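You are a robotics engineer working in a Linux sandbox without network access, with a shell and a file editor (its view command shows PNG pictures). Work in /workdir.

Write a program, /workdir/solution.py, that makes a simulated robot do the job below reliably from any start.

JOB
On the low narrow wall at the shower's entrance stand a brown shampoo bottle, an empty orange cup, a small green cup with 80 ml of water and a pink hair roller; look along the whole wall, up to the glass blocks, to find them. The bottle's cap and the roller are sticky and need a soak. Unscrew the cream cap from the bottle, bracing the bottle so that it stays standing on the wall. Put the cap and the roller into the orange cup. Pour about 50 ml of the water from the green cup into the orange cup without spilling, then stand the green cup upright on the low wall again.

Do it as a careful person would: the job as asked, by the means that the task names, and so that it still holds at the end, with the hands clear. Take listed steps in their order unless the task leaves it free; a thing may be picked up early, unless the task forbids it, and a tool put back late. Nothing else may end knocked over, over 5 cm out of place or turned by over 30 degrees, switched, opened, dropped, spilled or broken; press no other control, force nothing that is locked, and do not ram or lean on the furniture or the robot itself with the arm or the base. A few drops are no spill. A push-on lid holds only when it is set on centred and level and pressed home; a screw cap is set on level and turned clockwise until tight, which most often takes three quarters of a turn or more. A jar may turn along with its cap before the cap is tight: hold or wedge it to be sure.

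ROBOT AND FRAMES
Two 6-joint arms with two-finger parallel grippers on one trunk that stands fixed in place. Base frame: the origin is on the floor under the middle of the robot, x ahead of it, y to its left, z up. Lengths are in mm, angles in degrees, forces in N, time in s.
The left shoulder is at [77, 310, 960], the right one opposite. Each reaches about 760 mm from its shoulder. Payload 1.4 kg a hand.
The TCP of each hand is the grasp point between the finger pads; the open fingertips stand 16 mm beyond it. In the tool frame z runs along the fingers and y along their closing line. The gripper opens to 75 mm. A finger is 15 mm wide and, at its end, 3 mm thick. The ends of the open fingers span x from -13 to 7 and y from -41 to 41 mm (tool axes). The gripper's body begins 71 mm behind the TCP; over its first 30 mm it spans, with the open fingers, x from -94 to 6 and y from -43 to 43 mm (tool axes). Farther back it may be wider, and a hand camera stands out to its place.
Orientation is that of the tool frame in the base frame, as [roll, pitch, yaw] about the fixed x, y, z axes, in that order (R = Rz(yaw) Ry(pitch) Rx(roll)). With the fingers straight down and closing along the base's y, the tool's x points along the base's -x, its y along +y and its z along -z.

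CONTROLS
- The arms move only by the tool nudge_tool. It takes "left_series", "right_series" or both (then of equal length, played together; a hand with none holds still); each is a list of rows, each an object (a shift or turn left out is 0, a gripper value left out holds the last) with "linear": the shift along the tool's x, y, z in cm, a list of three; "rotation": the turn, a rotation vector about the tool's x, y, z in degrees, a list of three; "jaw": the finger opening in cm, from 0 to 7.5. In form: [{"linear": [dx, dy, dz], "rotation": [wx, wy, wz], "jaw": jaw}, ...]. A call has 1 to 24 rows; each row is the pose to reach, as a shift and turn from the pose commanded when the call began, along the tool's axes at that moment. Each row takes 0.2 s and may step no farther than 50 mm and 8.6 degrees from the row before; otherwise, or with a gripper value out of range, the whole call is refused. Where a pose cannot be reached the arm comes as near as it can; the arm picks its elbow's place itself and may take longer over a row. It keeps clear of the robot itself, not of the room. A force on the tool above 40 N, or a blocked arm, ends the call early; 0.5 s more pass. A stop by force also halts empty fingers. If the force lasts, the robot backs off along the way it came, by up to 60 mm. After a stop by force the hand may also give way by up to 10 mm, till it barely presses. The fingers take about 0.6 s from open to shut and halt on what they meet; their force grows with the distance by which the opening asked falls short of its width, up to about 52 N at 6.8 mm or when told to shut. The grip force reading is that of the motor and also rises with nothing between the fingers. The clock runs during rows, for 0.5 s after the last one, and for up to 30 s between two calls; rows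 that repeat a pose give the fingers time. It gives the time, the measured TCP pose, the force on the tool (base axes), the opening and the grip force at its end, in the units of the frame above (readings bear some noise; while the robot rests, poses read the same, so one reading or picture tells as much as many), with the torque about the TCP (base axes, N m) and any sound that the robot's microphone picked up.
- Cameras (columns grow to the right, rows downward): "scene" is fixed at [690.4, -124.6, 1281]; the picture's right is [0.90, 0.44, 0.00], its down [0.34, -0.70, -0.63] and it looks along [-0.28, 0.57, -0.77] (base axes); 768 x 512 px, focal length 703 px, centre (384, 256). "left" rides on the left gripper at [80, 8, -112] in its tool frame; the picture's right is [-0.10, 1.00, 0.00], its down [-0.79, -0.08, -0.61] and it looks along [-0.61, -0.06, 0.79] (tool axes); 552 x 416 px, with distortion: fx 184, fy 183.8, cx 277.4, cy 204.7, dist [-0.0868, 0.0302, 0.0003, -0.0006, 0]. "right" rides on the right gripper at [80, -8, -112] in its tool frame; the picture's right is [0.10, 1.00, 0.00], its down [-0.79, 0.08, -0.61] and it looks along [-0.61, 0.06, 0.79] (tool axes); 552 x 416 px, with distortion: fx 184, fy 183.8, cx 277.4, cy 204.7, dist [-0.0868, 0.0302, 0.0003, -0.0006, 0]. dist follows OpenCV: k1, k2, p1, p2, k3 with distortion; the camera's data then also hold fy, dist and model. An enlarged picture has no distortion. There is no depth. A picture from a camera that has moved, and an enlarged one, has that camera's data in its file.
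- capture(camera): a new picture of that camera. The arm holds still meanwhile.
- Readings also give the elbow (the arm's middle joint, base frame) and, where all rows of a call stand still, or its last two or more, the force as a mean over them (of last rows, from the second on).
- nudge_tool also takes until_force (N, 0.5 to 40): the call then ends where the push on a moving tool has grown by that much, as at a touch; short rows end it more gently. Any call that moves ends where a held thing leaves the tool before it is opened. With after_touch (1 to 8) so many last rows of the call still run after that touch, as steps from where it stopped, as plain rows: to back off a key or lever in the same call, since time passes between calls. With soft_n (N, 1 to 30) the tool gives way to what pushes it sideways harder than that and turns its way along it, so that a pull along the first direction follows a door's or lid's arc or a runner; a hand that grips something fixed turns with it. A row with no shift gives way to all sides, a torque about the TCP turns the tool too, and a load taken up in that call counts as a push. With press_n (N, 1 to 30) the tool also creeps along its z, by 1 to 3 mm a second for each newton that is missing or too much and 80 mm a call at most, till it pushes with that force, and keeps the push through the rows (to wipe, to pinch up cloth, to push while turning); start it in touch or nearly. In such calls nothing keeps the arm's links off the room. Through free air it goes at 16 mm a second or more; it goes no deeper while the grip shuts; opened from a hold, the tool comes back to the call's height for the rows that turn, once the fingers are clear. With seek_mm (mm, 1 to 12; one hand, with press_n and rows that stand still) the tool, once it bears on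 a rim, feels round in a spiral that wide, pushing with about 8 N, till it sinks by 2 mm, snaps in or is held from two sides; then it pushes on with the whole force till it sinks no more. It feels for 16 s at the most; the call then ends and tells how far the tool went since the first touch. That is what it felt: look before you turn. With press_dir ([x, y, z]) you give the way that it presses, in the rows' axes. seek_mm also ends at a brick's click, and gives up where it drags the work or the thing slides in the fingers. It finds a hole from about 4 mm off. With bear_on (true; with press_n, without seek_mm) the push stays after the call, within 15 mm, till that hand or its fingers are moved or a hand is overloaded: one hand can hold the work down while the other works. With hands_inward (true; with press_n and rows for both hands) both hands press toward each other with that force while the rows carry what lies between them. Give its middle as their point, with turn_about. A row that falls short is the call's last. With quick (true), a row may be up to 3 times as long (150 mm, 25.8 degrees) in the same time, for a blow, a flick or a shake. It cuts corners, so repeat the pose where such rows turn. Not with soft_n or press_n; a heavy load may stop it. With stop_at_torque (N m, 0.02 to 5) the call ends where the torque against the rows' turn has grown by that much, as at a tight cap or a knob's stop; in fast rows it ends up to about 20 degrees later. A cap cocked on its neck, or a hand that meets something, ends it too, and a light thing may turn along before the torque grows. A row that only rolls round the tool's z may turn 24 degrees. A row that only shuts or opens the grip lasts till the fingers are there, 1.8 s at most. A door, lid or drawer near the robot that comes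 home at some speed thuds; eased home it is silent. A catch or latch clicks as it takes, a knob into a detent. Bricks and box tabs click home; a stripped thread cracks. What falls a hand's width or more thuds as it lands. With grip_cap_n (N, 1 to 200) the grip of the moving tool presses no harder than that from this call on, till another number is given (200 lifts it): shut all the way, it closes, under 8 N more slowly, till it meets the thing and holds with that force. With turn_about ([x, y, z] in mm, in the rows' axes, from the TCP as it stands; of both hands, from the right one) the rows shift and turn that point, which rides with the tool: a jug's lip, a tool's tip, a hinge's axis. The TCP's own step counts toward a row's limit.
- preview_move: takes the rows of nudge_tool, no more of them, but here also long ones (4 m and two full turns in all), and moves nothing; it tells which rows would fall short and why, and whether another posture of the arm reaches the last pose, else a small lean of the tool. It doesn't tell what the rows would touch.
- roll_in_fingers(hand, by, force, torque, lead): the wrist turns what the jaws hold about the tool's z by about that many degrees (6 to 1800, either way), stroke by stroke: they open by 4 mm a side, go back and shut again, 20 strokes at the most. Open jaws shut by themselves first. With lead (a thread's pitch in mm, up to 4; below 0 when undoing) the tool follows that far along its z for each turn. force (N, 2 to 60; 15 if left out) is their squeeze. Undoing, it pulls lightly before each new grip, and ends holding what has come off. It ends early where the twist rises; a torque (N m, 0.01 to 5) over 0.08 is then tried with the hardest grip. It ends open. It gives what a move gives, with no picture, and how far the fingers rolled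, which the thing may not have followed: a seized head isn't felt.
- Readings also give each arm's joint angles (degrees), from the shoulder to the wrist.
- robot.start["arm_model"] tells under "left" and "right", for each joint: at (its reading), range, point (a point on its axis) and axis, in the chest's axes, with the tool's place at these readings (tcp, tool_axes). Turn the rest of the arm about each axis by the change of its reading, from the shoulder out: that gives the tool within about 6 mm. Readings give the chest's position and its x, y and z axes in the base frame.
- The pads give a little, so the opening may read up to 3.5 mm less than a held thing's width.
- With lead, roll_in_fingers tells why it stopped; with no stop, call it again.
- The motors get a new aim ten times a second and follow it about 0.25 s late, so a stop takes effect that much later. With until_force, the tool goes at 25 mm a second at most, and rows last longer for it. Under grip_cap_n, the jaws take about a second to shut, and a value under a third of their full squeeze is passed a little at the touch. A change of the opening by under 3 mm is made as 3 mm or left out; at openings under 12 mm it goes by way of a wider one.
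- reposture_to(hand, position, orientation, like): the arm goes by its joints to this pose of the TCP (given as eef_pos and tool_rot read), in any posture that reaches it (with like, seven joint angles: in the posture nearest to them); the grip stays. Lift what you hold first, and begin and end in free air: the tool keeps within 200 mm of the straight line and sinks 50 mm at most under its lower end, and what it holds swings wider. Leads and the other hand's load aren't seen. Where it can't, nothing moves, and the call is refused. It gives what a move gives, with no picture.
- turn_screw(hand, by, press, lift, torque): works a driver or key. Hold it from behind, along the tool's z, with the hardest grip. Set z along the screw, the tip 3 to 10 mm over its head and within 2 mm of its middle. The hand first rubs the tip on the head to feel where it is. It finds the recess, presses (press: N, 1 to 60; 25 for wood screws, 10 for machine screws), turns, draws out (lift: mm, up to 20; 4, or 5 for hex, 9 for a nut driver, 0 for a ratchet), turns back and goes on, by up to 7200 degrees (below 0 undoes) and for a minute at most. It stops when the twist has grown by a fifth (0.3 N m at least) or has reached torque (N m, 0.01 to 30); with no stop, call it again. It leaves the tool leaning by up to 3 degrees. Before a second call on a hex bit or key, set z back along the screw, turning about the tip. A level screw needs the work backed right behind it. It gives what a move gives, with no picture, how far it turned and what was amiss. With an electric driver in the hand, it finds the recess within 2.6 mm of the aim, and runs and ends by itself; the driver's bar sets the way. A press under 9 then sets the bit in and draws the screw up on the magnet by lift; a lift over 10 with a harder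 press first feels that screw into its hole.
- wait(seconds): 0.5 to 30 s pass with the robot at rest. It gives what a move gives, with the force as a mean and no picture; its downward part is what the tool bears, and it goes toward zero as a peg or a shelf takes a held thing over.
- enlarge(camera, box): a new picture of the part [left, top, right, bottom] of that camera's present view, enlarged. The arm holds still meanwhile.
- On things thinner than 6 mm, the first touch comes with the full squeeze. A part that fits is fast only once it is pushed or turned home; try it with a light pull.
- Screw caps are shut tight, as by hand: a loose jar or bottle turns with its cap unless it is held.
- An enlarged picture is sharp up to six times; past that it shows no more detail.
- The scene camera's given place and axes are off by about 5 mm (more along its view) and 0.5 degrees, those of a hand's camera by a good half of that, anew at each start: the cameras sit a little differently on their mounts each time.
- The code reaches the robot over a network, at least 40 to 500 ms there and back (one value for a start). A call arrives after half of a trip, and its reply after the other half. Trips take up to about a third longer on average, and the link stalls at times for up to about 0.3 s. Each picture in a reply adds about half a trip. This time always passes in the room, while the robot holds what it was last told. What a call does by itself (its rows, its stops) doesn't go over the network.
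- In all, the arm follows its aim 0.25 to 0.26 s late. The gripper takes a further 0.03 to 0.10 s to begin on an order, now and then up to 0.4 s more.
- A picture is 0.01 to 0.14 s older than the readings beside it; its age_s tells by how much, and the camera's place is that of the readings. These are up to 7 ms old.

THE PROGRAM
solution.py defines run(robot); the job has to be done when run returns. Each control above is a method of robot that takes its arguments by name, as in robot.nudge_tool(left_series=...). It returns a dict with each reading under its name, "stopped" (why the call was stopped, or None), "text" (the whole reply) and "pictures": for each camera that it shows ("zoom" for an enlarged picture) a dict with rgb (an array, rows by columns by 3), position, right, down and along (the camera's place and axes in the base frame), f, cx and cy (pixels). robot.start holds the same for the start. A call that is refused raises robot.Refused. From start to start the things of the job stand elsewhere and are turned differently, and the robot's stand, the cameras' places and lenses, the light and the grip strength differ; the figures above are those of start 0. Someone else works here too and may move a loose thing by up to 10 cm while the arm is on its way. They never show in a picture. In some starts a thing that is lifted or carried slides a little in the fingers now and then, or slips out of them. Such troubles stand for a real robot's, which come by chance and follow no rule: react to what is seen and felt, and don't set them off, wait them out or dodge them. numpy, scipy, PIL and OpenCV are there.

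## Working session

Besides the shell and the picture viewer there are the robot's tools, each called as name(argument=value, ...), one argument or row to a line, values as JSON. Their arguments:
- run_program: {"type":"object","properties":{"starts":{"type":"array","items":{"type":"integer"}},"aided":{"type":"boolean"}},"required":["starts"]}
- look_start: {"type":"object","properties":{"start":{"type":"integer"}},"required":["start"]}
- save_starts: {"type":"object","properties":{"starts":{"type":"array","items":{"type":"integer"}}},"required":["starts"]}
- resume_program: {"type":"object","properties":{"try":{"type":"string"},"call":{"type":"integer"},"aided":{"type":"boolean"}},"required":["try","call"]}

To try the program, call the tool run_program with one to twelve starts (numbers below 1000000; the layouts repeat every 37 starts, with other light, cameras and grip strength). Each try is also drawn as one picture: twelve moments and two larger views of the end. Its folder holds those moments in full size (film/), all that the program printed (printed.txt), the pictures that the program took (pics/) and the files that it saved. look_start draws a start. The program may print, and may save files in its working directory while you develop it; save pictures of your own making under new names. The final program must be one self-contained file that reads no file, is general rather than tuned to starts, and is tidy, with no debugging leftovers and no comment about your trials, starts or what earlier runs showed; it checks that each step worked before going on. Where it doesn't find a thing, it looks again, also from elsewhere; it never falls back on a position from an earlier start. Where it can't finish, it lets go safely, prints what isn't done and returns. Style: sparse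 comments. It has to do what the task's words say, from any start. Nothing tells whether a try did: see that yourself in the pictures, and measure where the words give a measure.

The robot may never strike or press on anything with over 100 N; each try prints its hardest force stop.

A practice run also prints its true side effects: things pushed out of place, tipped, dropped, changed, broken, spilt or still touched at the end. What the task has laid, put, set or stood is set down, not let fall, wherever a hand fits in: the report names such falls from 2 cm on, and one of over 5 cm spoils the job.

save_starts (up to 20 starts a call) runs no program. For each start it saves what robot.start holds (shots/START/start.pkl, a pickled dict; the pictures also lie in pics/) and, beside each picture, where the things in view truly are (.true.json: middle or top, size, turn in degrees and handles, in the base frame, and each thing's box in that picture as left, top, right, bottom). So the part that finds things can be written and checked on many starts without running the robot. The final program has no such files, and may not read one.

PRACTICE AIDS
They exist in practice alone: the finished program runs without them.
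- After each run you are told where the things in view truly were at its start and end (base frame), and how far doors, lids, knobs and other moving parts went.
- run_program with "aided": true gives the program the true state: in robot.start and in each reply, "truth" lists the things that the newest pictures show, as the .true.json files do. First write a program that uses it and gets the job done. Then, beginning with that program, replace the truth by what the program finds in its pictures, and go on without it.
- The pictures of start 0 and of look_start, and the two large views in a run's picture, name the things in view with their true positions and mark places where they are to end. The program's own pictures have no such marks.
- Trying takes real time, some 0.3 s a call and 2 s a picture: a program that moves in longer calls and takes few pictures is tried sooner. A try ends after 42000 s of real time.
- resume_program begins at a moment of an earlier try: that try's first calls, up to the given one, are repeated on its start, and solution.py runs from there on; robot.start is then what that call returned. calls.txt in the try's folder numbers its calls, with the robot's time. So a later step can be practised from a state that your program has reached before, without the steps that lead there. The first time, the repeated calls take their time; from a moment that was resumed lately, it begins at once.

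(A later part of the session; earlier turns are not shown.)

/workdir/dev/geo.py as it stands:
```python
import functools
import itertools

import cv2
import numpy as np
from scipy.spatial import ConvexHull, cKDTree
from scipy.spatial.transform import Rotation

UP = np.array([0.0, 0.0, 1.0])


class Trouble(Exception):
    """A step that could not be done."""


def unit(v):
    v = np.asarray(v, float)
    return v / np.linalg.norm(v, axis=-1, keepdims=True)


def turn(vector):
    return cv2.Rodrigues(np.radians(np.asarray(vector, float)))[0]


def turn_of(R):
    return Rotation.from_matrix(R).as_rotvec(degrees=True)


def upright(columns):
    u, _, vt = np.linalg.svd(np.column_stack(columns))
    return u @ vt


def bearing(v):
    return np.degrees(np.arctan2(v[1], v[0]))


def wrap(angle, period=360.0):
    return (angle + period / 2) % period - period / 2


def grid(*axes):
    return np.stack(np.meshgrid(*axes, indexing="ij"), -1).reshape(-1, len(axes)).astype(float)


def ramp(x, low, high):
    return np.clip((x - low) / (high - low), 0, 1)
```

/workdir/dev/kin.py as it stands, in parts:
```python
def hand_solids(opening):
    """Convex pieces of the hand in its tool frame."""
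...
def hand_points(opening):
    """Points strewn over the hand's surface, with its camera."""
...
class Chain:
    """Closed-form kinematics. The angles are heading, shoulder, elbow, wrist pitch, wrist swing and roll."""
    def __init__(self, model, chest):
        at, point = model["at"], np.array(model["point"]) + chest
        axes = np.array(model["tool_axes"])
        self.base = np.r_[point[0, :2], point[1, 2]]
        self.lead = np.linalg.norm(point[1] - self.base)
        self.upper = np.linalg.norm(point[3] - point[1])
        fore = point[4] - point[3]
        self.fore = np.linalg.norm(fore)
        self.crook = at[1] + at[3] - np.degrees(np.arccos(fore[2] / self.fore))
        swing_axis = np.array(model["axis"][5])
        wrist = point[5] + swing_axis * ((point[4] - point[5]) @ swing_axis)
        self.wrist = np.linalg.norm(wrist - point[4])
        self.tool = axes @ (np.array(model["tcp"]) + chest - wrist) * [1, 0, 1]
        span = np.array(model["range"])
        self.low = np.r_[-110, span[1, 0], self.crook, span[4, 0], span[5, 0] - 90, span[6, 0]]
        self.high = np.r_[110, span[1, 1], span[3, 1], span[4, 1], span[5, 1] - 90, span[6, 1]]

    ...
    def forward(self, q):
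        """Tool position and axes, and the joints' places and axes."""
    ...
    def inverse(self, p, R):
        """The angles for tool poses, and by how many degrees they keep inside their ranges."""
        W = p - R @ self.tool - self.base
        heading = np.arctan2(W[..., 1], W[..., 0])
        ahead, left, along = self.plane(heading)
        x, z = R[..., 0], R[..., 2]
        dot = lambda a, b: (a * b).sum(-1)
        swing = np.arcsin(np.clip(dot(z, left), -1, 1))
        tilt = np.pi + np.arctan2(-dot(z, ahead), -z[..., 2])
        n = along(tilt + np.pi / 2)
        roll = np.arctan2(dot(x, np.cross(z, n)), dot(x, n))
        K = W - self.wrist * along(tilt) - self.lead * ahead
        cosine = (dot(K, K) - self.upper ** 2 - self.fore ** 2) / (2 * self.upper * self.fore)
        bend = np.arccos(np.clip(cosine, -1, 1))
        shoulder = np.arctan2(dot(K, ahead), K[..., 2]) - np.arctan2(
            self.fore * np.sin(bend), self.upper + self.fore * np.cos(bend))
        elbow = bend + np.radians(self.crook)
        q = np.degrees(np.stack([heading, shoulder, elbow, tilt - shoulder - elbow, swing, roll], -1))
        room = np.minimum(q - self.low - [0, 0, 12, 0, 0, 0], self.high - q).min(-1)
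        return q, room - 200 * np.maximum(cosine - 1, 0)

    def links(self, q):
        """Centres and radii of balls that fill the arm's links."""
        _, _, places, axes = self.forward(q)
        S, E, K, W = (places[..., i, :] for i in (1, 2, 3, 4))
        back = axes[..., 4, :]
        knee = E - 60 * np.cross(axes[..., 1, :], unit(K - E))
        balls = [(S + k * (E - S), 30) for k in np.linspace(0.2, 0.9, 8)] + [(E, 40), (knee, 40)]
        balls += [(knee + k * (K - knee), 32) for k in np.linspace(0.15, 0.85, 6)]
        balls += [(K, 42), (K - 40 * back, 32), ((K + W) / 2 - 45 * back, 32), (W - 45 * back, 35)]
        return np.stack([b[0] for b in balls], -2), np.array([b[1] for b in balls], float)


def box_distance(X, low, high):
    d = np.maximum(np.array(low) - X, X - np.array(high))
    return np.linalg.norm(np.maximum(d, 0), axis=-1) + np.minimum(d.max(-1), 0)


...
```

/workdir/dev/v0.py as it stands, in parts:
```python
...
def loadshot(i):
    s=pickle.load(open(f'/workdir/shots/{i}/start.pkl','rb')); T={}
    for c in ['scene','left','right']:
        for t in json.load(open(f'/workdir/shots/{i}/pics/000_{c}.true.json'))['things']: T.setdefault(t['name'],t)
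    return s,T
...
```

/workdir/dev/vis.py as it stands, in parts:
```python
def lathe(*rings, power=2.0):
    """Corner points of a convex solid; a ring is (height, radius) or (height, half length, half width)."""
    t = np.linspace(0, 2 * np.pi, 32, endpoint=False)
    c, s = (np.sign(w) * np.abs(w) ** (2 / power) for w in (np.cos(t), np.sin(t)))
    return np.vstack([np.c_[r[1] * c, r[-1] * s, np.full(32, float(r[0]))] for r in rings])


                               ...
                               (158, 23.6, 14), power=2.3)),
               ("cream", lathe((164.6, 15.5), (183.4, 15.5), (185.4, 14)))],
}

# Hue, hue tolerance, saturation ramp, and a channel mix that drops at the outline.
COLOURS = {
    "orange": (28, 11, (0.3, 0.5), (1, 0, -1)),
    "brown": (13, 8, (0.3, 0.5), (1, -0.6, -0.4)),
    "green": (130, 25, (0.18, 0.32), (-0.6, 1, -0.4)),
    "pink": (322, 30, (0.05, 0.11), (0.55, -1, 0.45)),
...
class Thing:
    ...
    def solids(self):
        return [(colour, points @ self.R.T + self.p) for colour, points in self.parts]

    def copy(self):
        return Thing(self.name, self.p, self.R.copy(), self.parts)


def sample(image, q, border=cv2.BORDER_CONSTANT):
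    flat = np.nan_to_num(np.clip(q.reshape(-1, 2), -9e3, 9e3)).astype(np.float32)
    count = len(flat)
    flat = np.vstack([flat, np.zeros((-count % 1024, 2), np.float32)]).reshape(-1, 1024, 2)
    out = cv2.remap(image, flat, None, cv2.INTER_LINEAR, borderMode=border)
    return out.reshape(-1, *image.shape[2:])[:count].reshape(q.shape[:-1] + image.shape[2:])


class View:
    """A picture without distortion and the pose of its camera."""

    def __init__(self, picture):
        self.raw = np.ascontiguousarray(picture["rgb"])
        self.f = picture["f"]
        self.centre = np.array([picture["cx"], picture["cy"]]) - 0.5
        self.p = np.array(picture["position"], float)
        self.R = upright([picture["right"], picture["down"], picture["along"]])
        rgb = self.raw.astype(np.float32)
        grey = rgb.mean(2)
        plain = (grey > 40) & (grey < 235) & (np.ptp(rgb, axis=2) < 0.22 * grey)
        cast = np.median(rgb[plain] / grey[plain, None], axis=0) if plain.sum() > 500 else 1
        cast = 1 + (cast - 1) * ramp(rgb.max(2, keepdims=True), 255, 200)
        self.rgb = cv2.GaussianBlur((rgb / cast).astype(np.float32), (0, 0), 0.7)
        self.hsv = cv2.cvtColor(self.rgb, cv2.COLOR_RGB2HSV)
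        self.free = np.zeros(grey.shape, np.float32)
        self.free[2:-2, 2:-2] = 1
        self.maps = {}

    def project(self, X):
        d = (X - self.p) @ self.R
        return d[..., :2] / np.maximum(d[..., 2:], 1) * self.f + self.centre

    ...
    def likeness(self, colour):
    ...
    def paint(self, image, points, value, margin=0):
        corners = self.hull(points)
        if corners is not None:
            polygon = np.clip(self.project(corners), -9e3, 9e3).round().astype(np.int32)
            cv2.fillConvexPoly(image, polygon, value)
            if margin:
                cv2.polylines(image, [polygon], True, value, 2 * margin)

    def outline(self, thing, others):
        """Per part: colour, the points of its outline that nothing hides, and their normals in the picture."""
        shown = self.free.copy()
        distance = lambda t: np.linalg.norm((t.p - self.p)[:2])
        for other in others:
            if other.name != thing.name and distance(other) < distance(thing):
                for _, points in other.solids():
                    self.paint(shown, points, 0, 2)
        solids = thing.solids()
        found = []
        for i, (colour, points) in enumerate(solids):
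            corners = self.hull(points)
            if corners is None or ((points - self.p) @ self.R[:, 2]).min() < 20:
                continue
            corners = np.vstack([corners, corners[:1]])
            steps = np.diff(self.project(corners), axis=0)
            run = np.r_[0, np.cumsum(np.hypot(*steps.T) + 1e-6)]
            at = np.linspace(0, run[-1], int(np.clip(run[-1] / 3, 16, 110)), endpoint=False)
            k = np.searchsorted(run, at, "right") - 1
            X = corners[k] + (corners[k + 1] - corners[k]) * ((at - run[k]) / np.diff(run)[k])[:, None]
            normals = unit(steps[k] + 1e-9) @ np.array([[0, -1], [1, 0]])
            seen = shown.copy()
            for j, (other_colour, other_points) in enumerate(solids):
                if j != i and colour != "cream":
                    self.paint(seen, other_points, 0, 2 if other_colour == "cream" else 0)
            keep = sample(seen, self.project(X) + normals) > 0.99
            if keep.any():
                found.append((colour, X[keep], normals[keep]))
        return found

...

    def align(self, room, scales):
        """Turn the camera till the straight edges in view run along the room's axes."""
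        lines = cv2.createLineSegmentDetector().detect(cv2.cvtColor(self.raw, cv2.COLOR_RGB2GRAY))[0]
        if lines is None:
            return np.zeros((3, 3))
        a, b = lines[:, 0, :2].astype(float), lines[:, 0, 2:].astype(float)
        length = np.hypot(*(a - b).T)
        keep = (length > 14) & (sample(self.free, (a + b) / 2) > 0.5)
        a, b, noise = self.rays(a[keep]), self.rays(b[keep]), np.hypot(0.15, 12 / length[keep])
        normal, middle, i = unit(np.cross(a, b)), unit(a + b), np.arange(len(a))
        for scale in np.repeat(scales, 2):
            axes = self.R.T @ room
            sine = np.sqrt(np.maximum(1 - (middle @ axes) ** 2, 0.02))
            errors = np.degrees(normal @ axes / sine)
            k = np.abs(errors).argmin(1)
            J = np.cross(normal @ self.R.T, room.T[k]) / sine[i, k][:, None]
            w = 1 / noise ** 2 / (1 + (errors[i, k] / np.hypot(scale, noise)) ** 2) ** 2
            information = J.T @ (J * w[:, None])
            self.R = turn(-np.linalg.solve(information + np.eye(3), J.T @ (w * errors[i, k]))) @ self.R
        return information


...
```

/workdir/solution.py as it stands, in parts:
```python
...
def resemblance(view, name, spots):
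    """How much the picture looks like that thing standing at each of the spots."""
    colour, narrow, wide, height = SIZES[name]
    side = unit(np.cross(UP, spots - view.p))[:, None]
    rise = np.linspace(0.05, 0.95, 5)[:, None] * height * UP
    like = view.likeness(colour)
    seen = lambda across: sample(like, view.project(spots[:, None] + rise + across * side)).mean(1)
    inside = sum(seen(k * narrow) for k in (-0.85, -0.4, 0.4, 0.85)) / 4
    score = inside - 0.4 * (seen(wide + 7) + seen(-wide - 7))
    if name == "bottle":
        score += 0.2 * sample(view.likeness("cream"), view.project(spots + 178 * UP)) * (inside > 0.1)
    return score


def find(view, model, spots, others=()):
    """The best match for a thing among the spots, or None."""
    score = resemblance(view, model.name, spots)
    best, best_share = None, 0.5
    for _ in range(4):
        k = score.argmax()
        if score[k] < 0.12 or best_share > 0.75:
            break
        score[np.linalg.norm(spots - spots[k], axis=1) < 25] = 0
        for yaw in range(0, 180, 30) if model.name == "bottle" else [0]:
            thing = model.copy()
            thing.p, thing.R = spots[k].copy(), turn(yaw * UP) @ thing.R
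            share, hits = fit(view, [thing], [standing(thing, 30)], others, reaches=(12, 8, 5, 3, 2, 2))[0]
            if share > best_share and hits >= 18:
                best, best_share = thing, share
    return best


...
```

```bash
cd /workdir/dev && mkdir -p old && cp geo.py vis.py fit.py kin.py old/ && python3 - <<'E'
import re
s=open('kin.py').read()
s=s.replace('''        """The angles for tool poses, and by how many degrees they keep inside their ranges."""
''','')
s=s.replace('''        q = np.degrees(np.stack([heading, shoulder, elbow, tilt - shoulder - elbow, swing, roll], -1))
        room = np.minimum(q - self.low - [0, 0, 12, 0, 0, 0], self.high - q).min(-1)
        return q, room - 200 * np.maximum(cosine - 1, 0)
''','''        return np.degrees(np.stack([heading, shoulder, elbow, tilt - shoulder - elbow, swing, roll], -1))

    def leeway(self, q):
        """By how many degrees the angles keep inside their ranges."""
        return np.minimum(q - self.low, self.high - q).min(-1)

    def torques(self, q, load):
        """What gravity asks of each joint (N m) with that load (kg) in the fingers."""
        p, R, places, axes = self.forward(q)
        E, K, W = (places[..., i, :] for i in (2, 3, 4))
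        masses = ((p, load, 6), (p + R @ [-40, 0, -115], 1.0, 6), (W, 0.4, 4), (K, 0.5, 3), ((E + K) / 2, 0.5, 3),
                  (E, 1.2, 2))
        levers = np.cross(axes, UP)
        return sum(9.81e-3 * mass * ((X[..., None, :] - places) * levers).sum(-1) * (np.arange(6) < joints)
                   for X, mass, joints in masses)
''')
s=s.replace("span[1, 0], self.crook, span[4, 0]","span[1, 0], self.crook + 12, span[4, 0]")
s=s.replace('''(knee, 40)]''','''(knee, 40)]''')
open('kin.py','w').write(s)

s=open('vis.py').read()
s=s.replace('''               ("cream", lathe((164.6, 15.5), (183.4, 15.5), (185.4, 14)))],
}
''','''               ("cream", lathe((164.6, 15.5), (183.4, 15.5), (185.4, 14)))],
    "cap": [("cream", lathe((0, 15.5), (18.8, 15.5), (20.8, 14)))],
}

# Colour, narrowest and widest radius, height.
SIZES = {"orange": ("orange", 27.9, 34, 95), "green": ("green", 24.5, 29.9, 60), "roller": ("pink", 17.5, 19.2, 60),
         "bottle": ("brown", 20.7, 34, 158), "cap": ("cream", 15.5, 15.5, 20.8)}
''')
s=s[:s.rindex("\n\nSIZES")]
s=s.replace('''    def copy(self):
        return Thing(self.name, self.p, self.R.copy(), self.parts)
''','''    def copy(self):
        return Thing(self.name, self.p, self.R.copy(), self.parts)

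    def distance(self, X):
        _, narrow, wide, height = SIZES[self.name]
        x, y, z = np.moveaxis((X - self.p) @ self.R, -1, 0)
        out = np.hypot(x, y)
        if self.name == "bottle":
            size = (np.abs(x / wide) ** 2.3 + np.abs(y / narrow) ** 2.3 + 1e-9) ** (-1 / 2.3)
            side = out * (1 - size * np.interp(z, (140, 150, 158), (1, 0.9, 0.7)))
            return np.minimum(corner(side, z - height), corner(out - 15.5, z - 186))
        side = out - np.interp(z, (0, height), (narrow, wide))
        return corner(np.abs(side + 1) - 1 if self.name == "orange" else side, z - height)
''')
s=s.replace('''        self.maps = {}
''','''        self.near = np.full(grey.shape, 1e4, np.float32)
        self.maps = {}
''')
s=s.replace('''    def outline(self, thing, others):''','''    def cover(self, centres, radii):
        """Note balls that hide what lies behind them."""
        depth = (centres - self.p) @ self.R[:, 2]
        spots = np.clip(self.project(centres), -9e3, 9e3).round().astype(int)
        for i in np.argsort(-depth):
            if depth[i] > radii[i]:
                cv2.circle(self.near, spots[i].tolist(), int(radii[i] * self.f / depth[i]), float(depth[i]), -1)

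    def shows(self, X):
        q = self.project(X)
        return (sample(self.free, q) > 0.99) & (sample(self.near, q) > (X - self.p) @ self.R[:, 2])

    def outline(self, thing, others):''')
s=s.replace("keep = sample(seen, self.project(X) + normals) > 0.99","keep = (sample(seen, self.project(X) + normals) > 0.99) & self.shows(X)")
open('vis.py','w').write(s)

s=open('geo.py').read()
s+='''

def corner(*excess):
    """Signed distance to a solid from the distances to its faces."""
    return np.sqrt(sum(np.maximum(e, 0) ** 2 for e in excess)) + np.minimum(functools.reduce(np.maximum, excess), 0)


def box_distance(X, low, high):
    return corner(*(np.maximum(low[i] - X[..., i], X[..., i] - high[i]) for i in range(3)))
'''
open('geo.py','w').write(s)
s=open('kin.py').read()
a=s.index("def box_distance"); b=s.index("def aim")
open('kin.py','w').write(s[:a]+s[b:])
E
cat > fit.py <<'E'


Match = collections.namedtuple("Match", "share hits total")


def fit(view, things, leeway, others=(), camera=None, reaches=(8, 5, 3, 2, 2)):
    """Move the things, and the camera if its covariance is given, till the outlines lie on the edges.

    leeway holds for each thing how far it may shift (mm) and turn (degrees).
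    Returns for each thing how much of its outline matches, and the camera's remaining covariance.
    """
    size = 6 * len(things) + 6
    prior = np.diag(np.r_[np.full(6, 1e8), 1 / np.maximum(np.ravel(leeway), 1e-4) ** 2])
    if camera is not None:
        prior[:6, :6] = np.linalg.inv(camera)
    moved = np.zeros(size)
    for reach in reaches:
        H, g, matches = prior.copy(), -prior @ moved, []
        for i, thing in enumerate(things):
            hits = total = 0
            scale = view.f / np.linalg.norm(thing.p + 40 * UP - view.p)
            for colour, X, normals in view.outline(thing, [*things, *others]):
                offset, found = view.edges(colour, X, normals, max(reach, reach * scale))
                d = (X - view.p) @ view.R
                slope = np.c_[normals, -(normals * d[:, :2]).sum(1) / d[:, 2]] * view.f / d[:, 2:] @ view.R.T
                J = np.zeros((len(X), size))
                J[:, :6] = -np.c_[slope, np.radians(np.cross(X - view.p, slope))]
                J[:, 6 * i + 6:6 * i + 12] = np.c_[slope, np.radians(np.cross(X - thing.p, slope))]
                noise = 0.35 + 0.3 * scale
                w = found / (1 + (offset / (noise * reach / 1.5)) ** 2) / noise ** 2 / 3
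                H += J.T @ (J * w[:, None])
                g += J.T @ (w * offset)
                hits, total = hits + int(np.sum(found & (np.abs(offset) < 2 * noise))), total + len(X)
            matches.append(Match(hits / max(total, 1), hits, total))
        step = np.linalg.solve(H, g)
        moved += step
        for body, change in zip([view, *things], step.reshape(-1, 6)):
            body.p, body.R = body.p + change[:3], turn(change[3:]) @ body.R
    return matches, np.linalg.inv(H)[:6, :6]


def sound(match):
    return match.share > 0.55 and match.hits >= 18


def standing(thing, shift):
    return [shift, shift, 0, 0, 0, 3 * shift * (thing.name == "bottle")]


def resemblance(view, name, spots):
    """How much the picture looks like that thing standing at each of the spots."""
    colour, narrow, wide, height = SIZES[name]
    side = unit(np.cross(UP, spots - view.p))[:, None]
    rise = np.array([0.05, 0.25, 0.5, 0.85, 0.93])[:, None] * height * UP
    like = view.likeness(colour)
    seen = lambda across: sample(like, view.project(spots[:, None] + rise + across * side))
    inside = sum(seen(k * narrow) for k in (-0.85, -0.4, 0.4, 0.85)) / 4
    if name == "bottle":
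        inside[:, 1:3] = inside[:, [0, 3]]
    score = (inside - 0.4 * (seen(wide + 7) + seen(-wide - 7))).mean(1)
    if name == "bottle":
        score += 0.2 * sample(view.likeness("cream"), view.project(spots + 178 * UP)) * (inside.mean(1) > 0.1)
    return score


def find(view, model, spots, others=()):
    """The best match for a thing among the spots, or None."""
    score = resemblance(view, model.name, spots)
    best, best_share = None, 0
    for _ in range(4):
        k = score.argmax()
        if score[k] < 0.12 or best_share > 0.8:
            break
        score[np.linalg.norm(spots - spots[k], axis=1) < 25] = 0
        for yaw in range(-60, 91, 30) if model.name == "bottle" else [0]:
            thing = model.copy()
            thing.p, thing.R = spots[k].copy(), turn(yaw * UP) @ thing.R
            (match,), _ = fit(view, [thing], [standing(thing, 20)], others, reaches=(12, 8, 5, 3, 2, 2))
            if sound(match) and match.share > best_share:
                best, best_share = thing, match.share
    return best


def room_bearing(view):
    """The bearing of the room's walls; the view's camera is levelled by them."""
    given = view.R

    def support(guess):
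        view.R = given
        return np.trace(view.align(turn(guess * UP), (2, 1, 0.5)))

    guess = max(range(0, 90, 5), key=support)
    view.R = given
    view.align(turn(guess * UP), (2, 1, 0.6, 0.4, 0.3))
    swing = turn_of(view.R @ given.T)[2]
    view.R = turn(-swing * UP) @ view.R
    return guess - swing


def find_wall(view, R, near, span, step):
    """Score and middle of the wall's top, two dark tiles in a white frame, with its long side along R's x."""
    u, v = (np.arange(-a - b, a + b + 0.1, step) for a, b in zip(span, (260, 42)))
    X = (near + grid(u, v, [0]) @ R.T).reshape(len(u), len(v), 3)
    shade = np.log(sample(view.rgb, view.project(X)).min(-1) + 10)
    seen, k = view.shows(X), round(2 / step)
    index = lambda mm, half: round((mm + half) / step)
    score = 0
    for axis, edges in ((0, ((-249, -1), (53, 1), (59, -1), (235, 1))), (1, ((-33, -1), (33, 1)))):
        rise = np.clip(np.roll(shade, -k, axis) - np.roll(shade, k, axis), -1, 1)
        rise = np.tanh(4 * rise) * np.roll(seen, -k, axis) * np.roll(seen, k, axis)
        template = np.zeros((index(260, 260) + 1, index(42, 42) + 1), np.float32)
        for at, sign in edges:
            if axis == 0:
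                template[index(at, 260), index(-28, 42):index(28, 42)] = 2 * sign
            else:
                template[index(-245, 260):index(230, 260), index(at, 42)] = sign
        score = score + cv2.matchTemplate(rise.astype(np.float32), template, cv2.TM_CCORR) * step / 1400
    score = cv2.GaussianBlur(score, (0, 0), 1 / step)
    i, j = np.unravel_index(score.argmax(), score.shape)
    return score[i, j], near + R @ [i * step - span[0], j * step - span[1], 0]
E
sed -i 's/^import functools/import collections\nimport functools/' geo.py
sed -i 's/lines = cv2.createLineSegmentDetector().detect(cv2.cvtColor(self.raw, cv2.COLOR_RGB2GRAY))\[0\]/lines = self.lines/' vis.py
python3 - <<'E'
s=open('/workdir/dev/vis.py').read()
s=s.replace('''    def align(self, room, scales):''','''    @functools.cached_property
    def lines(self):
        return cv2.createLineSegmentDetector().detect(cv2.cvtColor(self.raw, cv2.COLOR_RGB2GRAY))[0]

    def align(self, room, scales):''')
s=s.replace('''        lines = self.lines
        if lines is None:''','''        if self.lines is None:''').replace("a, b = lines[:, 0, :2].astype(float), lines[:, 0, 2:].astype(float)","a, b = self.lines[:, 0, :2].astype(float), self.lines[:, 0, 2:].astype(float)")
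open('/workdir/dev/vis.py','w').write(s)
E
cat > t_wall.py <<'E'
from v0 import loadshot
import time,sys
for f in ['geo','vis','fit']: exec(open(f+'.py').read())
np.set_printoptions(precision=1, suppress=True, linewidth=200)
NM={'green':'dosing cup','roller':'heated roller','orange':'rinsing cup','bottle':'shampoo bottle'}
for i in range(40):
    s,T=loadshot(i); t=time.time(); v=View(s['pictures']['scene']); L=T['shower ledge']
    yaw=room_bearing(v)
    spots=grid(np.arange(200,780,6),np.arange(-400,650,6),[440]); F=[]; out=''; E=[]
    for k in ['orange','green','roller']:
        th=find(v,Thing(k,[0,0,0]),spots,F)
        if th is None: out+=f' {k} MISSING'; continue
        F.append(th); E.append(th.p[:2]-T[NM[k]]['centre'][:2])
    v2=View(s['pictures']['scene']); v2.R=v.R
    for th in F:
        for _,P in th.solids(): v2.paint(v2.free,P,0,2)
    res=sorted([(*find_wall(v2,turn((yaw+90*k)*UP),np.mean([t.p for t in F],0),(240,40),1),yaw+90*k) for k in range(4)],key=lambda r:-r[0])
    _,O,y=res[0]; R=turn(y*UP)
    if (v.p-O)@R[:,0]>245: v.paint(v.free,O+grid([245,246],[-42,42],np.arange(0,900,50))@R.T,0,2)
    th=find(v,Thing('bottle',[0,0,0]),O+grid(np.arange(-240,230,4),np.arange(-32,33,4),[0])@R.T,F)
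    if th is None: out+=' bottle MISSING'
    else: E.append(th.p[:2]-T[NM['bottle']]['centre'][:2]); out+=f" byaw {wrap(bearing(th.R[:,0])-T[NM['bottle']]['yaw'],180):.0f}"
    E=np.array(E); m=np.median(E,0)
    print(i,f"yaw {wrap(y-L['yaw']-90):.2f} scores {res[0][0]:.2f} {res[1][0]:.2f} wall",((O-L['top']-np.r_[m,0])@R)[:2],m,f'spread {np.abs(E-m).max():.1f}',out,f'{time.time()-t:.1f}s')
E
python3 t_wall.py
```

```text
0 yaw -0.26 scores 0.61 0.49 wall [ 2.5 -1. ] [ 3.3 -7.4] spread 2.8  byaw 1 0.7s
1 yaw -0.11 scores 0.69 0.55 wall [ 0.5 -0.9] [ 1.9 -5.2] spread 0.7  byaw -0 0.5s
2 yaw -0.30 scores 0.48 0.47 wall [2.3 0.1] [-0.4 -2.3] spread 5.1  byaw -4 0.5s
3 yaw 0.49 scores 0.69 0.54 wall [ 0.4 -0.6] [-4.9 -6.8] spread 2.6  byaw 1 0.5s
4 yaw -0.04 scores 0.48 0.46 wall [-0.4 -1.5] [ 8.6 -3.7] spread 0.8  byaw 0 0.5s
5 yaw 0.31 scores 0.56 0.48 wall [-0.4 -0.3] [-3.9 -1.9] spread 1.9  byaw 6 0.5s
6 yaw 0.01 scores 0.52 0.51 wall [-0.  -0.7] [ 0.4 -1.9] spread 0.7  byaw 0 0.5s
7 yaw -179.70 scores 0.40 0.39 wall [17.3  0.2] [-2.6 -0.1] spread 2.3  byaw 0 0.5s
8 yaw -179.67 scores 0.59 0.56 wall [10.8  1.3] [-2.8 -4.8] spread 2.1  byaw 1 0.7s
9 yaw 0.55 scores 0.53 0.51 wall [ 1.2 -1.5] [ 0.  -4.5] spread 2.1  byaw -2 0.5s
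10 yaw -179.73 scores 0.51 0.51 wall [13.   0.1] [ 4.5 -8.3] spread 1.3  byaw 1 0.5s
11 yaw 0.03 scores 0.40 0.38 wall [ 1.7 -1.4] [ 0.8 -0.1] spread 0.8  byaw -1 0.5s
12 yaw 0.17 scores 0.52 0.51 wall [-0.1 -1.1] [ 2.3 -0.7] spread 0.7  byaw -1 0.7s
13 yaw -0.11 scores 0.60 0.54 wall [ 0.1 -0.5] [-8.6  7.6] spread 0.9  byaw 1 0.5s
14 yaw -0.27 scores 0.65 0.51 wall [ 2.9 -1.8] [-1.2  3.4] spread 2.4  byaw -0 0.5s
15 yaw 0.31 scores 0.58 0.57 wall [ 0.1 -0.5] [-5.  -7.7] spread 1.4  byaw 3 0.7s
16 yaw 0.06 scores 0.53 0.50 wall [-0.3 -2.3] [-7.7  2. ] spread 1.5  byaw 1 0.5s
17 yaw 0.27 scores 0.60 0.55 wall [0.6 2. ] [1.8 3.6] spread 2.0  byaw -1 0.5s
18 yaw 0.04 scores 0.47 0.45 wall [1.  2.1] [ 0.8 -6.8] spread 1.0  byaw 1 0.7s
19 yaw -0.07 scores 0.49 0.49 wall [-2.6  0.1] [2.3 7.2] spread 3.6  byaw -1 0.5s
20 yaw 0.06 scores 0.47 0.44 wall [ 1.4 -1.7] [ 6.  -2.1] spread 1.0  byaw 0 0.5s
21 yaw 179.76 scores 0.50 0.50 wall [12.8  0.6] [-8.2 -0.7] spread 0.7  byaw -0 0.5s
22 yaw -0.14 scores 0.68 0.58 wall [ 0.5 -1.6] [ 0.8 -1.5] spread 0.9  byaw 1 0.5s
23 yaw 0.01 scores 0.69 0.61 wall [-0.1 -1.5] [-4.4 -3.5] spread 0.8  byaw -2 0.5s
24 yaw 0.31 scores 0.55 0.54 wall [ 1.  -1.3] [ 8.  -5.4] spread 1.8  byaw -0 0.5s
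25 yaw -0.02 scores 0.58 0.54 wall [ 0.  -1.3] [-2.7  0.7] spread 0.6  byaw 1 0.5s
26 yaw 179.81 scores 0.57 0.56 wall [14.   1.7] [7.4 0.8] spread 1.4  byaw -4 0.5s
27 yaw 0.40 scores 0.69 0.53 wall [ 1.1 -1. ] [-5.9  0.9] spread 2.1  byaw -1 0.5s
28 yaw 0.40 scores 0.66 0.53 wall [-0.9  0.3] [0.5 0.5] spread 2.3  byaw 5 0.5s
29 yaw 0.08 scores 0.68 0.56 wall [ 0.4 -1.3] [-5.  -3.3] spread 1.2  byaw -2 0.5s
30 yaw 0.14 scores 0.51 0.50 wall [-0.9 -1.2] [-5.1 -0.7] spread 1.6  byaw -1 0.5s
31 yaw -0.20 scores 0.50 0.45 wall [-0.5 -1.9] [-3.   3.1] spread 1.4  byaw -2 0.5s
32 yaw 0.09 scores 0.38 0.37 wall [-2.2  2. ] [-4.6 -1.7] spread 1.6  byaw 2 0.5s
33 yaw -0.01 scores 0.58 0.44 wall [1.3 0.9] [ 3.7 -7.6] spread 0.3  byaw 1 0.6s
34 yaw -0.03 scores 0.51 0.46 wall [-2. -1.] [-3.4 -0.5] spread 0.9  byaw -1 0.5s
35 yaw -0.18 scores 0.53 0.48 wall [-0.7  0.2] [-1.4 -5.8] spread 1.2  byaw -1 0.5s
36 yaw -0.32 scores 0.54 0.48 wall [0.6 0.9] [8.3 1. ] spread 1.9  byaw 4 0.5s
37 yaw -0.32 scores 0.48 0.46 wall [-1.8 -0.2] [0.9 1.2] spread 1.0  byaw -1 0.5s
38 yaw 0.40 scores 0.71 0.56 wall [-0.4 -1.1] [-4.6 -8.8] spread 1.5  byaw -0 0.5s
39 yaw -179.68 scores 0.45 0.45 wall [17.  -0.5] [-1.  -0.2] spread 2.1  byaw -2 0.5s
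```

```bash
cd /workdir/dev && cat >> fit.py <<'E'


def post_contrast(view, R, middle):
    """How plainly the white edges of the glass wall rise from the end of the wall that R's x points to."""
    contrast = 0
    for v in (-38, 38):
        foot = middle + R @ [247, v, 0]
        across = np.arange(-14, 15)[:, None, None] * unit(np.cross(UP, foot - view.p))
        X = foot + across + np.arange(20, 300, 5)[:, None] * UP
        shade = np.log(sample(view.rgb, view.project(X)).min(-1) + 10)
        rise = (np.tanh(3 * (shade[4:] - shade[:-4])) * view.shows(X)[4:] * view.shows(X)[:-4]).mean(1)
        contrast += np.ptp(rise) / 4
    return contrast
E
python3 - <<'E'
s=open('t_wall.py').read()
s=s.replace("    _,O,y=res[0]","    res=[(a+0*post_contrast(v2,turn(y*UP),O),O,y,post_contrast(v2,turn(y*UP),O)) for a,O,y in res[:2]]; res.sort(key=lambda r:abs(wrap(r[2]-L['yaw']-90))); print(i,'%.2f %.2f | %.2f %.2f'%(res[0][0],res[1][0],res[0][3],res[1][3]),end=' ;; '); continue\n    _,O,y=res[0]")
open('t_wall2.py','w').write(s)
E
python3 t_wall2.py
```

```text
0 0.61 0.49 | 0.68 0.10 ;; 1 0.69 0.55 | 0.93 0.05 ;; 2 0.48 0.47 | 0.52 0.29 ;; 3 0.69 0.54 | 0.74 0.47 ;; 4 0.48 0.46 | 0.89 0.24 ;; 5 0.56 0.48 | 0.89 0.07 ;; 6 0.52 0.51 | 0.69 0.05 ;; 7 0.39 0.40 | 0.62 0.08 ;; 8 0.56 0.59 | 0.89 0.08 ;; 9 0.53 0.51 | 0.78 0.05 ;; 10 0.51 0.51 | 0.90 0.10 ;; 11 0.40 0.38 | 0.70 0.04 ;; 12 0.52 0.51 | 0.85 0.08 ;; 13 0.60 0.54 | 0.91 0.27 ;; 14 0.65 0.51 | 0.96 0.30 ;; 15 0.58 0.57 | 0.94 0.31 ;; 16 0.53 0.50 | 0.86 0.20 ;; 17 0.60 0.55 | 0.92 0.08 ;; 18 0.47 0.45 | 0.53 0.19 ;; 19 0.49 0.49 | 0.67 0.08 ;; 20 0.47 0.44 | 0.73 0.05 ;; 21 0.50 0.50 | 0.86 0.04 ;; 22 0.68 0.58 | 0.90 0.06 ;; 23 0.69 0.61 | 0.96 0.31 ;; 24 0.55 0.54 | 0.87 0.06 ;; 25 0.58 0.54 | 0.95 0.18 ;; 26 0.56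 0.57 | 0.95 0.17 ;; 27 0.69 0.53 | 0.93 0.07 ;; 28 0.66 0.53 | 0.93 0.14 ;; 29 0.68 0.56 | 0.93 0.07 ;; 30 0.51 0.50 | 0.93 0.40 ;; 31 0.50 0.45 | 0.94 0.26 ;; 32 0.38 0.37 | 0.64 0.07 ;; 33 0.58 0.44 | 0.63 0.17 ;; 34 0.51 0.46 | 0.71 0.19 ;; 35 0.53 0.48 | 0.75 0.23 ;; 36 0.54 0.48 | 0.60 0.10 ;; 37 0.48 0.46 | 0.55 0.05 ;; 38 0.71 0.56 | 0.92 0.43 ;; 39 0.45 0.45 | 0.64 0.17 ;; 
```

```bash
cd /workdir/dev && cat > room.py <<'E'


WALL_HEIGHT = 440.0
WALL_END = 245.0
STANDING = ("orange", "green", "roller", "bottle")

# Boxes in the wall's frame: x along it toward the glass blocks, z up from its top.
FURNITURE = {"wall": ((-255, -40, -500), (WALL_END, 40, 0)), "glass": ((WALL_END, -42, -500), (2000, 42, 2000)),
             "washer": ((-1200, -1200, -500), (-360, -310, 415)), "vanity": ((-1200, 560, -500), (2000, 1200, 430))}


class Room:
    """The low wall, the things that stand on it, and the scene camera that watches them."""

    def __init__(self, robot):
        self.robot, self.arms = robot, []
        self.things, self.sighted = {}, {}
        self.level = np.eye(3)
        self.origin = self.R = self.eye = self.box = None

    def spot(self, u, v=0.0, z=0.0):
        return self.origin + np.stack(np.broadcast_arrays(u, v, z), -1) @ self.R.T

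    def local(self, X):
        return (X - self.origin) @ self.R

    def distance(self, X, skip=()):
        Y = self.local(X)
        return functools.reduce(np.minimum, [box_distance(Y, *box) for name, box in FURNITURE.items() if name not in skip]
                                + [thing.distance(X) for name, thing in self.things.items() if name not in skip])

    def mask(self, view, arms):
        for arm in arms:
            centres, radii = arm.cloud(arm.q)
            view.cover(centres, radii + 9 + arm.vagueness())
        if self.R is not None and self.local(view.p)[0] > WALL_END:
            view.paint(view.free, self.spot(*grid([WALL_END], [-42, 42], np.arange(0, 1000, 50)).T), 0, 2)

    def scene(self, box=None):
        reply = self.robot.enlarge(camera="scene", box=box) if box else self.robot.capture(camera="scene")
        view = View(reply["pictures"]["zoom" if box else "scene"])
        view.R = self.level @ view.R
        self.mask(view, self.arms)
        return view

    def frame(self, points):
        """The part of the scene camera's picture that holds the points."""
        q = self.eye.project(points)
        size = self.eye.free.shape[::-1]
        half = size * max(np.ptp(q, axis=0) / size) / 2 + 4
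        middle = (q.min(0) + q.max(0)) / 2
        return np.r_[np.maximum(middle - half, 0), np.minimum(middle + half, size)].astype(int).tolist()

    def locate_wall(self):
        self.level = np.eye(3)
        view = self.eye = self.scene()
        given = view.R
        heading = room_bearing(view)
        self.level = view.R @ given.T
        spots = grid(np.arange(180, 820, 6), np.arange(-500, 700, 6), [WALL_HEIGHT])
        found = [thing for thing in (find(view, Thing(name, UP), spots) for name in STANDING[:3]) if thing]
        for thing in found:
            for _, points in thing.solids():
                view.paint(view.free, points, 0, 2)
        best = 0.6
        for thing, quarter in itertools.product(found, range(4)):
            R = turn((heading + 90 * quarter) * UP)
            score, middle = find_wall(view, R, thing.p, (240, 40), 1)
            if score > 0.25 and score + post_contrast(view, R, middle) > best:
                best, self.origin, self.R = score + post_contrast(view, R, middle), middle, R
        if self.R is not None:
            self.box = self.frame(self.spot(*grid((-270, 260), (-60, 60), (0, 195)).T))
        return self.R is not None

    def search(self, view, name):
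        """Look for a thing all along the wall."""
        spots = self.spot(*grid(np.arange(-248, 232, 4), np.arange(-32, 33, 4)).T)
        known = self.things.get(name)
        thing = find(view, known or Thing(name, UP), spots, [t for t in self.things.values() if t is not known])
        return thing if thing and abs(self.local(thing.p)[1]) < 42 else None

    def survey(self, names):
        """Check the things' places with the scene camera; returns those that are not where they were."""
        view, changed = self.scene(self.box), []
        for name in names:
            thing = self.things[name].copy() if name in self.things else None
            if thing:
                (match,), _ = fit(view, [thing], [standing(thing, 4)], self.things.values(), reaches=(4, 3, 2, 2))
                if match.total < 30:
                    continue
            if not (thing and sound(match)):
                thing = self.search(view, name)
            before = self.sighted.pop(name, None)
            if thing:
                self.sighted[name] = thing.p
                if before is not None and np.linalg.norm(thing.p - before) < 2:
                    continue
            if not thing or name not in self.things or np.linalg.norm(thing.p - self.things[name].p) > 4:
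                changed.append(name)
            if thing:
                self.things[name] = thing
        return changed
E
cat > arm.py <<'E'


WHOLE_PICTURE = [0, 0, 552, 416]
TABLE = ((-75, -422, 797), (160, 422, 857))
FRICTION = np.array([0.2, 0.7, 0.3, 0.3, 0.3, 0.25])

# What sets an arm off its readings: joint offsets, sag per N m, the shoulder's shift and its tilt.
FLAWS = np.r_[np.zeros(6), 0, 0.04, 0.04, 0.48, 1.3, 0, np.zeros(3), 0, -0.97, 0]
SPREAD = np.r_[2.4, 0.9, 0.9, 2.5, 1.3, 1.4, 0, 0.05, 0.05, 0.1, 0.5, 0, 12, 7, 3, 0.25, 0.3, 0]
DRIFT = np.r_[0, 0, 0, 0.12, 0.12, 0.12, np.zeros(6), 0.6, 0.6, 0.6, np.zeros(3)]
USUAL_TORQUES = np.array([0, 11, 3, 0.5, 0, 0])


def difference(pose, other):
    return np.r_[pose[0] - other[0], turn_of(pose[1] @ other[1].T)]


class Arm:
    """An arm that learns from its camera where it truly is. q are its angles as read; poses are true ones."""

    def __init__(self, robot, room, side):
        self.robot, self.room, self.side = robot, room, side
        self.chain = Chain(robot.start["arm_model"][side], np.array(robot.start["chest position"]))
        self.flaws, self.doubt = FLAWS.copy(), np.diag(SPREAD ** 2)
        self.mount, self.droop, self.slack = np.zeros(3), np.zeros(6), 0.0
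        self.held, self.load = None, 0.0
        self.read(robot.start)
        self.order = self.chain.forward(self.q)[:2]
        room.arms.append(self)

    def read(self, reply):
        R = Rotation.from_euler("xyz", reply[self.side + "_tool_rot"], degrees=True).as_matrix()
        self.q = self.chain.inverse(np.array(reply[self.side + "_eef_pos"]), R)
        self.opening = reply[self.side + "_opening"]
        self.force = np.array(reply[self.side + "_contact_force"])
        return reply

    def bend(self, q, flaws):
        return flaws[:6] + flaws[6:12] * (self.chain.torques(q, self.load) - USUAL_TORQUES) - self.slack * np.eye(6)[0]

    def place(self, q=None, flaws=None):
        q, flaws = self.q if q is None else q, self.flaws if flaws is None else flaws
        p, R = self.chain.forward(q + self.bend(q, flaws))[:2]
        tilt = turn(flaws[15:])
        return (p - self.chain.base) @ tilt.T + self.chain.base + flaws[12:15], tilt @ R

    def solve(self, p, R):
        tilt = turn(self.flaws[15:])
        q = self.chain.inverse((p - self.chain.base - self.flaws[12:15]) @ tilt + self.chain.base, tilt.T @ R)
        return q - self.bend(q - self.bend(q, self.flaws), self.flaws)

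    def slopes(self, pose_of):
        pose = pose_of(self.flaws)
        return np.column_stack([difference(pose_of(self.flaws + step), pose) * 100 for step in np.eye(len(FLAWS)) / 100])

    def vagueness(self):
        """How far the hand may be from where it is thought to be (mm)."""
        A = self.slopes(lambda flaws: self.place(flaws=flaws))[:3]
        return np.sqrt(np.trace(A @ self.doubt @ A.T))

    def learn(self, pose_of, seen, noise):
        before = self.flaws
        for _ in range(3):
            A = self.slopes(pose_of)
            gain = self.doubt @ A.T @ np.linalg.inv(A @ self.doubt @ A.T + noise)
            self.flaws = before + gain @ (difference(seen, pose_of(self.flaws)) + A @ (self.flaws - before))
        self.doubt = self.doubt - gain @ A @ self.doubt

    def picture(self, box=WHOLE_PICTURE):
        """The hand camera's view, placed in the tool frame."""
        view = View(self.robot.enlarge(camera=self.side, box=box)["pictures"]["zoom"])
        p, R = self.chain.forward(self.q)[:2]
        view.p, view.R = (view.p - p) @ R + self.mount, R.T @ view.R
        return view

    def look(self):
        """Correct the arm's model and the things' places by a picture; returns it and the things' matches."""
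        view, room = self.picture(), self.room
        for solid in hand_solids(self.opening):
            view.paint(view.free, solid, 0, 5)
        for _, solid in self.held.solids() if self.held else ():
            view.paint(view.free, solid, 0, 5)
        offset, axes = view.p, view.R

        def camera(flaws):
            p, R = self.place(flaws=flaws)
            return p + R @ offset, R @ axes

        def settle_view():
            view.p, view.R = camera(self.flaws)
            A = self.slopes(camera)
            return A @ self.doubt @ A.T

        self.doubt = self.doubt + np.diag(DRIFT ** 2)
        spread = settle_view()
        room.mask(view, [arm for arm in room.arms if arm is not self])
        lines = view.align(room.R, (4, 2, 1, 0.6, 0.4) if np.trace(spread[3:, 3:]) > 1 else (1, 0.6, 0.4))
        noise = np.eye(6) * 1e6
        noise[3:, 3:] = np.linalg.inv(lines + 0.1 * np.eye(3)) + 0.02 * np.eye(3)
        self.learn(camera, (view.p, view.R), noise)
        spread = settle_view()

        things = [thing.copy() for thing in room.things.values()]
        reach = np.sqrt(np.trace(spread[:3, :3]))
        if reach > 4:
            shifts = grid(*[np.linspace(-2.2 * reach, 2.2 * reach, 13)] * 3)
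            score = sum(resemblance(view, thing.name, thing.p - shifts) for thing in things)
            view.p = view.p + shifts[np.argmax(score - 0.01 * (shifts ** 2).sum(1) / reach ** 2)]
        for reaches in (12, 8, 5, 3, 2), (3, 2, 2):
            if things:
                matches, noise = fit(view, things, [standing(thing, 2) for thing in things], room.things.values(),
                                     4 * spread, reaches)
                things = [thing for thing, match in zip(things, matches) if sound(match)]
        if things:
            self.learn(camera, (view.p, view.R), noise)
        settle_view()
        matches = {}
        for name, known in room.things.items():
            thing = known.copy()
            (matches[name],), _ = fit(view, [thing], [standing(thing, 2)], room.things.values(), reaches=(5, 3, 2, 2))
            if sound(matches[name]) and matches[name].hits > 30:
                room.things[name] = thing
        return view, matches

    def cloud(self, q, opening=None, thin=1):
        """Centres and radii of balls that make up the hand, what it holds, and the links."""
        points = hand_points(5 * round((self.opening if opening is None else opening) / 5))[::thin]
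        if self.held:
            points = np.vstack([points, surface(self.held)[::thin]])
        p, R = self.place(q)
        centres, radii = self.chain.links(q + self.bend(q, self.flaws))
        centres = (centres - self.chain.base) @ turn(self.flaws[15:]).T + self.chain.base + self.flaws[12:15]
        hand = points @ np.swapaxes(R, -1, -2) + p[..., None, :]
        return np.concatenate([hand, centres], -2), np.r_[np.zeros(len(points)), radii]

    def ease(self, q):
        """By how much the angles keep off the joints' ends (degrees) and the robot's own table (about as many)."""
        centres, radii = self.chain.links(q)
        p, R = self.chain.forward(q)[:2]
        hand = hand_points(75)[::12] @ np.swapaxes(R, -1, -2) + p[..., None, :]
        table = np.minimum((box_distance(centres, *TABLE) - radii).min(-1), box_distance(hand, *TABLE).min(-1) - 8)
        return np.minimum(self.chain.leeway(q), (table - 12) / 3)

    def clearance(self, q, opening=None, skip=(), thin=1):
        X, radii = self.cloud(q, opening, thin)
        gaps = self.room.distance(X, skip)
        for arm in self.room.arms:
            if arm is not self and arm.side not in skip:
                gaps = np.minimum(gaps, arm.distance(X, radii))
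        return (gaps - radii).min(-1)

    def distance(self, X, reach):
        centres, radii = self.cloud(self.q)
        links = radii > 0
        hand = cKDTree(centres[~links]).query(X, distance_upper_bound=50 + reach.max())[0] - 3
        return np.minimum(hand, cKDTree(centres[links]).query(X, distance_upper_bound=150)[0] - 42)

    def nudge(self, rows, **options):
        reply = self.robot.nudge_tool(**{self.side + "_series": rows}, **options)
        for arm in self.room.arms:
            arm.read(reply)
        return reply

    def send(self, goals, **options):
        """One call through the goals, with the orders leading each joint by what its friction takes."""
        gap = self.chain.inverse(*self.order) - self.q
        lead = np.clip(gap - self.droop, -FRICTION, FRICTION)
        self.droop, orders = gap - lead, []
        for step, goal in zip(np.diff(np.vstack([self.q, goals]), axis=0), goals):
            lead = np.clip(lead + 10 * step, -FRICTION, FRICTION)
            self.slack = np.clip(self.slack + step[0], -0.15, 0.15)
            orders.append(goal + lead + self.droop)
        (p0, R0), (places, turns) = self.order, self.chain.forward(np.array(orders))[:2]
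        rows = [{"linear": ((p - p0) @ R0 / 10).tolist(), "rotation": turn_of(R0.T @ R).tolist()}
                for p, R in zip(places, turns)]
        reply = self.nudge(rows, **options)
        self.order = places[-1], turns[-1]
        if reply["stopped"]:
            self.order, self.droop = self.chain.forward(self.q)[:2], np.zeros(6)
            raise Trouble(f"the {self.side} arm was stopped: {reply['stopped']}")

    def follow(self, path, pace):
        """Run along a path of angles, by at most pace mm a row, starting and ending softly."""
        p, R = self.chain.forward(path)[:2]
        turns = np.linalg.norm(turn_of(R[1:] @ R[:-1].transpose(0, 2, 1)), axis=1)
        run = np.r_[0, np.cumsum(np.maximum(np.linalg.norm(np.diff(p, axis=0), axis=1), 5 * turns) / pace + 1e-6)]
        calls = int(run[-1] / 14) + 1
        t = np.linspace(0, 1, int(1.5 * run[-1] / calls) + 4)[1:]
        for k in range(calls):
            at = (k + t * t * (3 - 2 * t)) * run[-1] / calls
            self.send(np.column_stack([np.interp(at, run, angles) for angles in path.T]))

    def straight(self, start, end, long_way=False):
        """Angles along the straight way between two poses."""
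        twist = difference(end, start)
        if long_way:
            twist[3:] *= 1 - 360 / max(np.linalg.norm(twist[3:]), 1)
        t = np.linspace(0, 1, int(max(np.linalg.norm(twist[:3]), 3 * np.linalg.norm(twist[3:])) / 10) + 3)[:, None]
        return self.solve(start[0] + t * twist[:3],
                          Rotation.from_rotvec(t * twist[3:], degrees=True).as_matrix() @ start[1])

    def line(self, p, R, pace=10, within=None):
        """Go straight to a pose, and correct what is left till it is within so many mm."""
        self.follow(self.straight(self.place(), (p, R)), pace)
        for _ in range(4 if within else 0):
            miss = difference((p, R), self.place())
            if np.linalg.norm(miss[:3]) < within and np.linalg.norm(miss[3:]) < within:
                break
            self.send(np.tile(self.solve(p, R), (2, 1)))

    def ways(self, goal):
        """Paths to the goal, the plainest first; what the hand holds stays upright."""
        start, end = self.place(), self.place(goal)
        chance = np.random.default_rng(0)
        for trial in range(120):
            top = max(start[0][2], end[0][2]) + (0, 0, 40, 90, 150)[trial % 5]
            stops = [(np.r_[p[:2], top], R) for p, R in (start, end)] if trial % 5 else []
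            if trial >= 5:
                stops = [(p + chance.normal(size=3) * (15 if self.held else 45), R) for p, R in stops]
            if self.held:
                legs = list(itertools.pairwise([start, *stops, end]))
                for long_way in False, True:
                    yield np.vstack([self.straight(a, b, long_way and i == len(legs) // 2) for i, (a, b) in enumerate(legs)])
            else:
                stops = [self.q, *(self.solve(*stop) for stop in stops), goal]
                if trial >= 5 and (trial % 2 or len(stops) == 2):
                    stops.insert(len(stops) // 2, (self.q + goal) / 2 + chance.normal(size=6) * 15)
                yield np.vstack([np.linspace(a, b, int(np.abs(b - a).max() / 1.5) + 2) for a, b in itertools.pairwise(stops)])

    def route(self, goal):
        ends = np.array([self.q, goal])
        near, eased = self.clearance(ends, thin=2), min(0, self.ease(ends).min() - 1)
        for margin in 20 + self.vagueness(), 10 + self.vagueness():
            for path in self.ways(goal):
                steps = np.abs(np.diff(path, axis=0)).max(1)
                if steps.max() > 15 or self.ease(path).min() < eased:
                    continue
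                run = np.r_[0, np.cumsum(steps)]
                wanted = np.minimum.reduce([margin + 0 * run, near[0] - 3 + 0.6 * run, near[1] - 3 + 0.6 * (run[-1] - run)])
                if all((self.clearance(path[k::4], thin=2) > wanted[k::4]).all() for k in (2, 0)):
                    return path
        return None

    def travel(self, goal, pace=28):
        path = self.route(goal)
        if path is None:
            raise Trouble(f"no clear way for the {self.side} arm")
        if not self.held:
            self.droop = np.zeros(6)
        self.follow(path, pace)
        self.doubt = self.doubt + np.diag(DRIFT ** 2) * min(4, np.abs(path[-1] - path[0]).sum() / 40)

    def jaw(self, opening, force=200):
        self.nudge([{"jaw": opening / 10}] * 3, grip_cap_n=force)
        return self.opening
E
cat >> kin.py <<'E'


def surface(thing):
    """Points over the outside of a thing."""
    rings = [points.reshape(-1, 32, 3)[:, ::2] for _, points in thing.solids()]
    return np.vstack([np.linspace(a, b, int(np.linalg.norm(b[0] - a[0]) / 12) + 2).reshape(-1, 3)
                      for ring in rings for a, b in itertools.pairwise(ring)])
E
```

```text
(no output)
```

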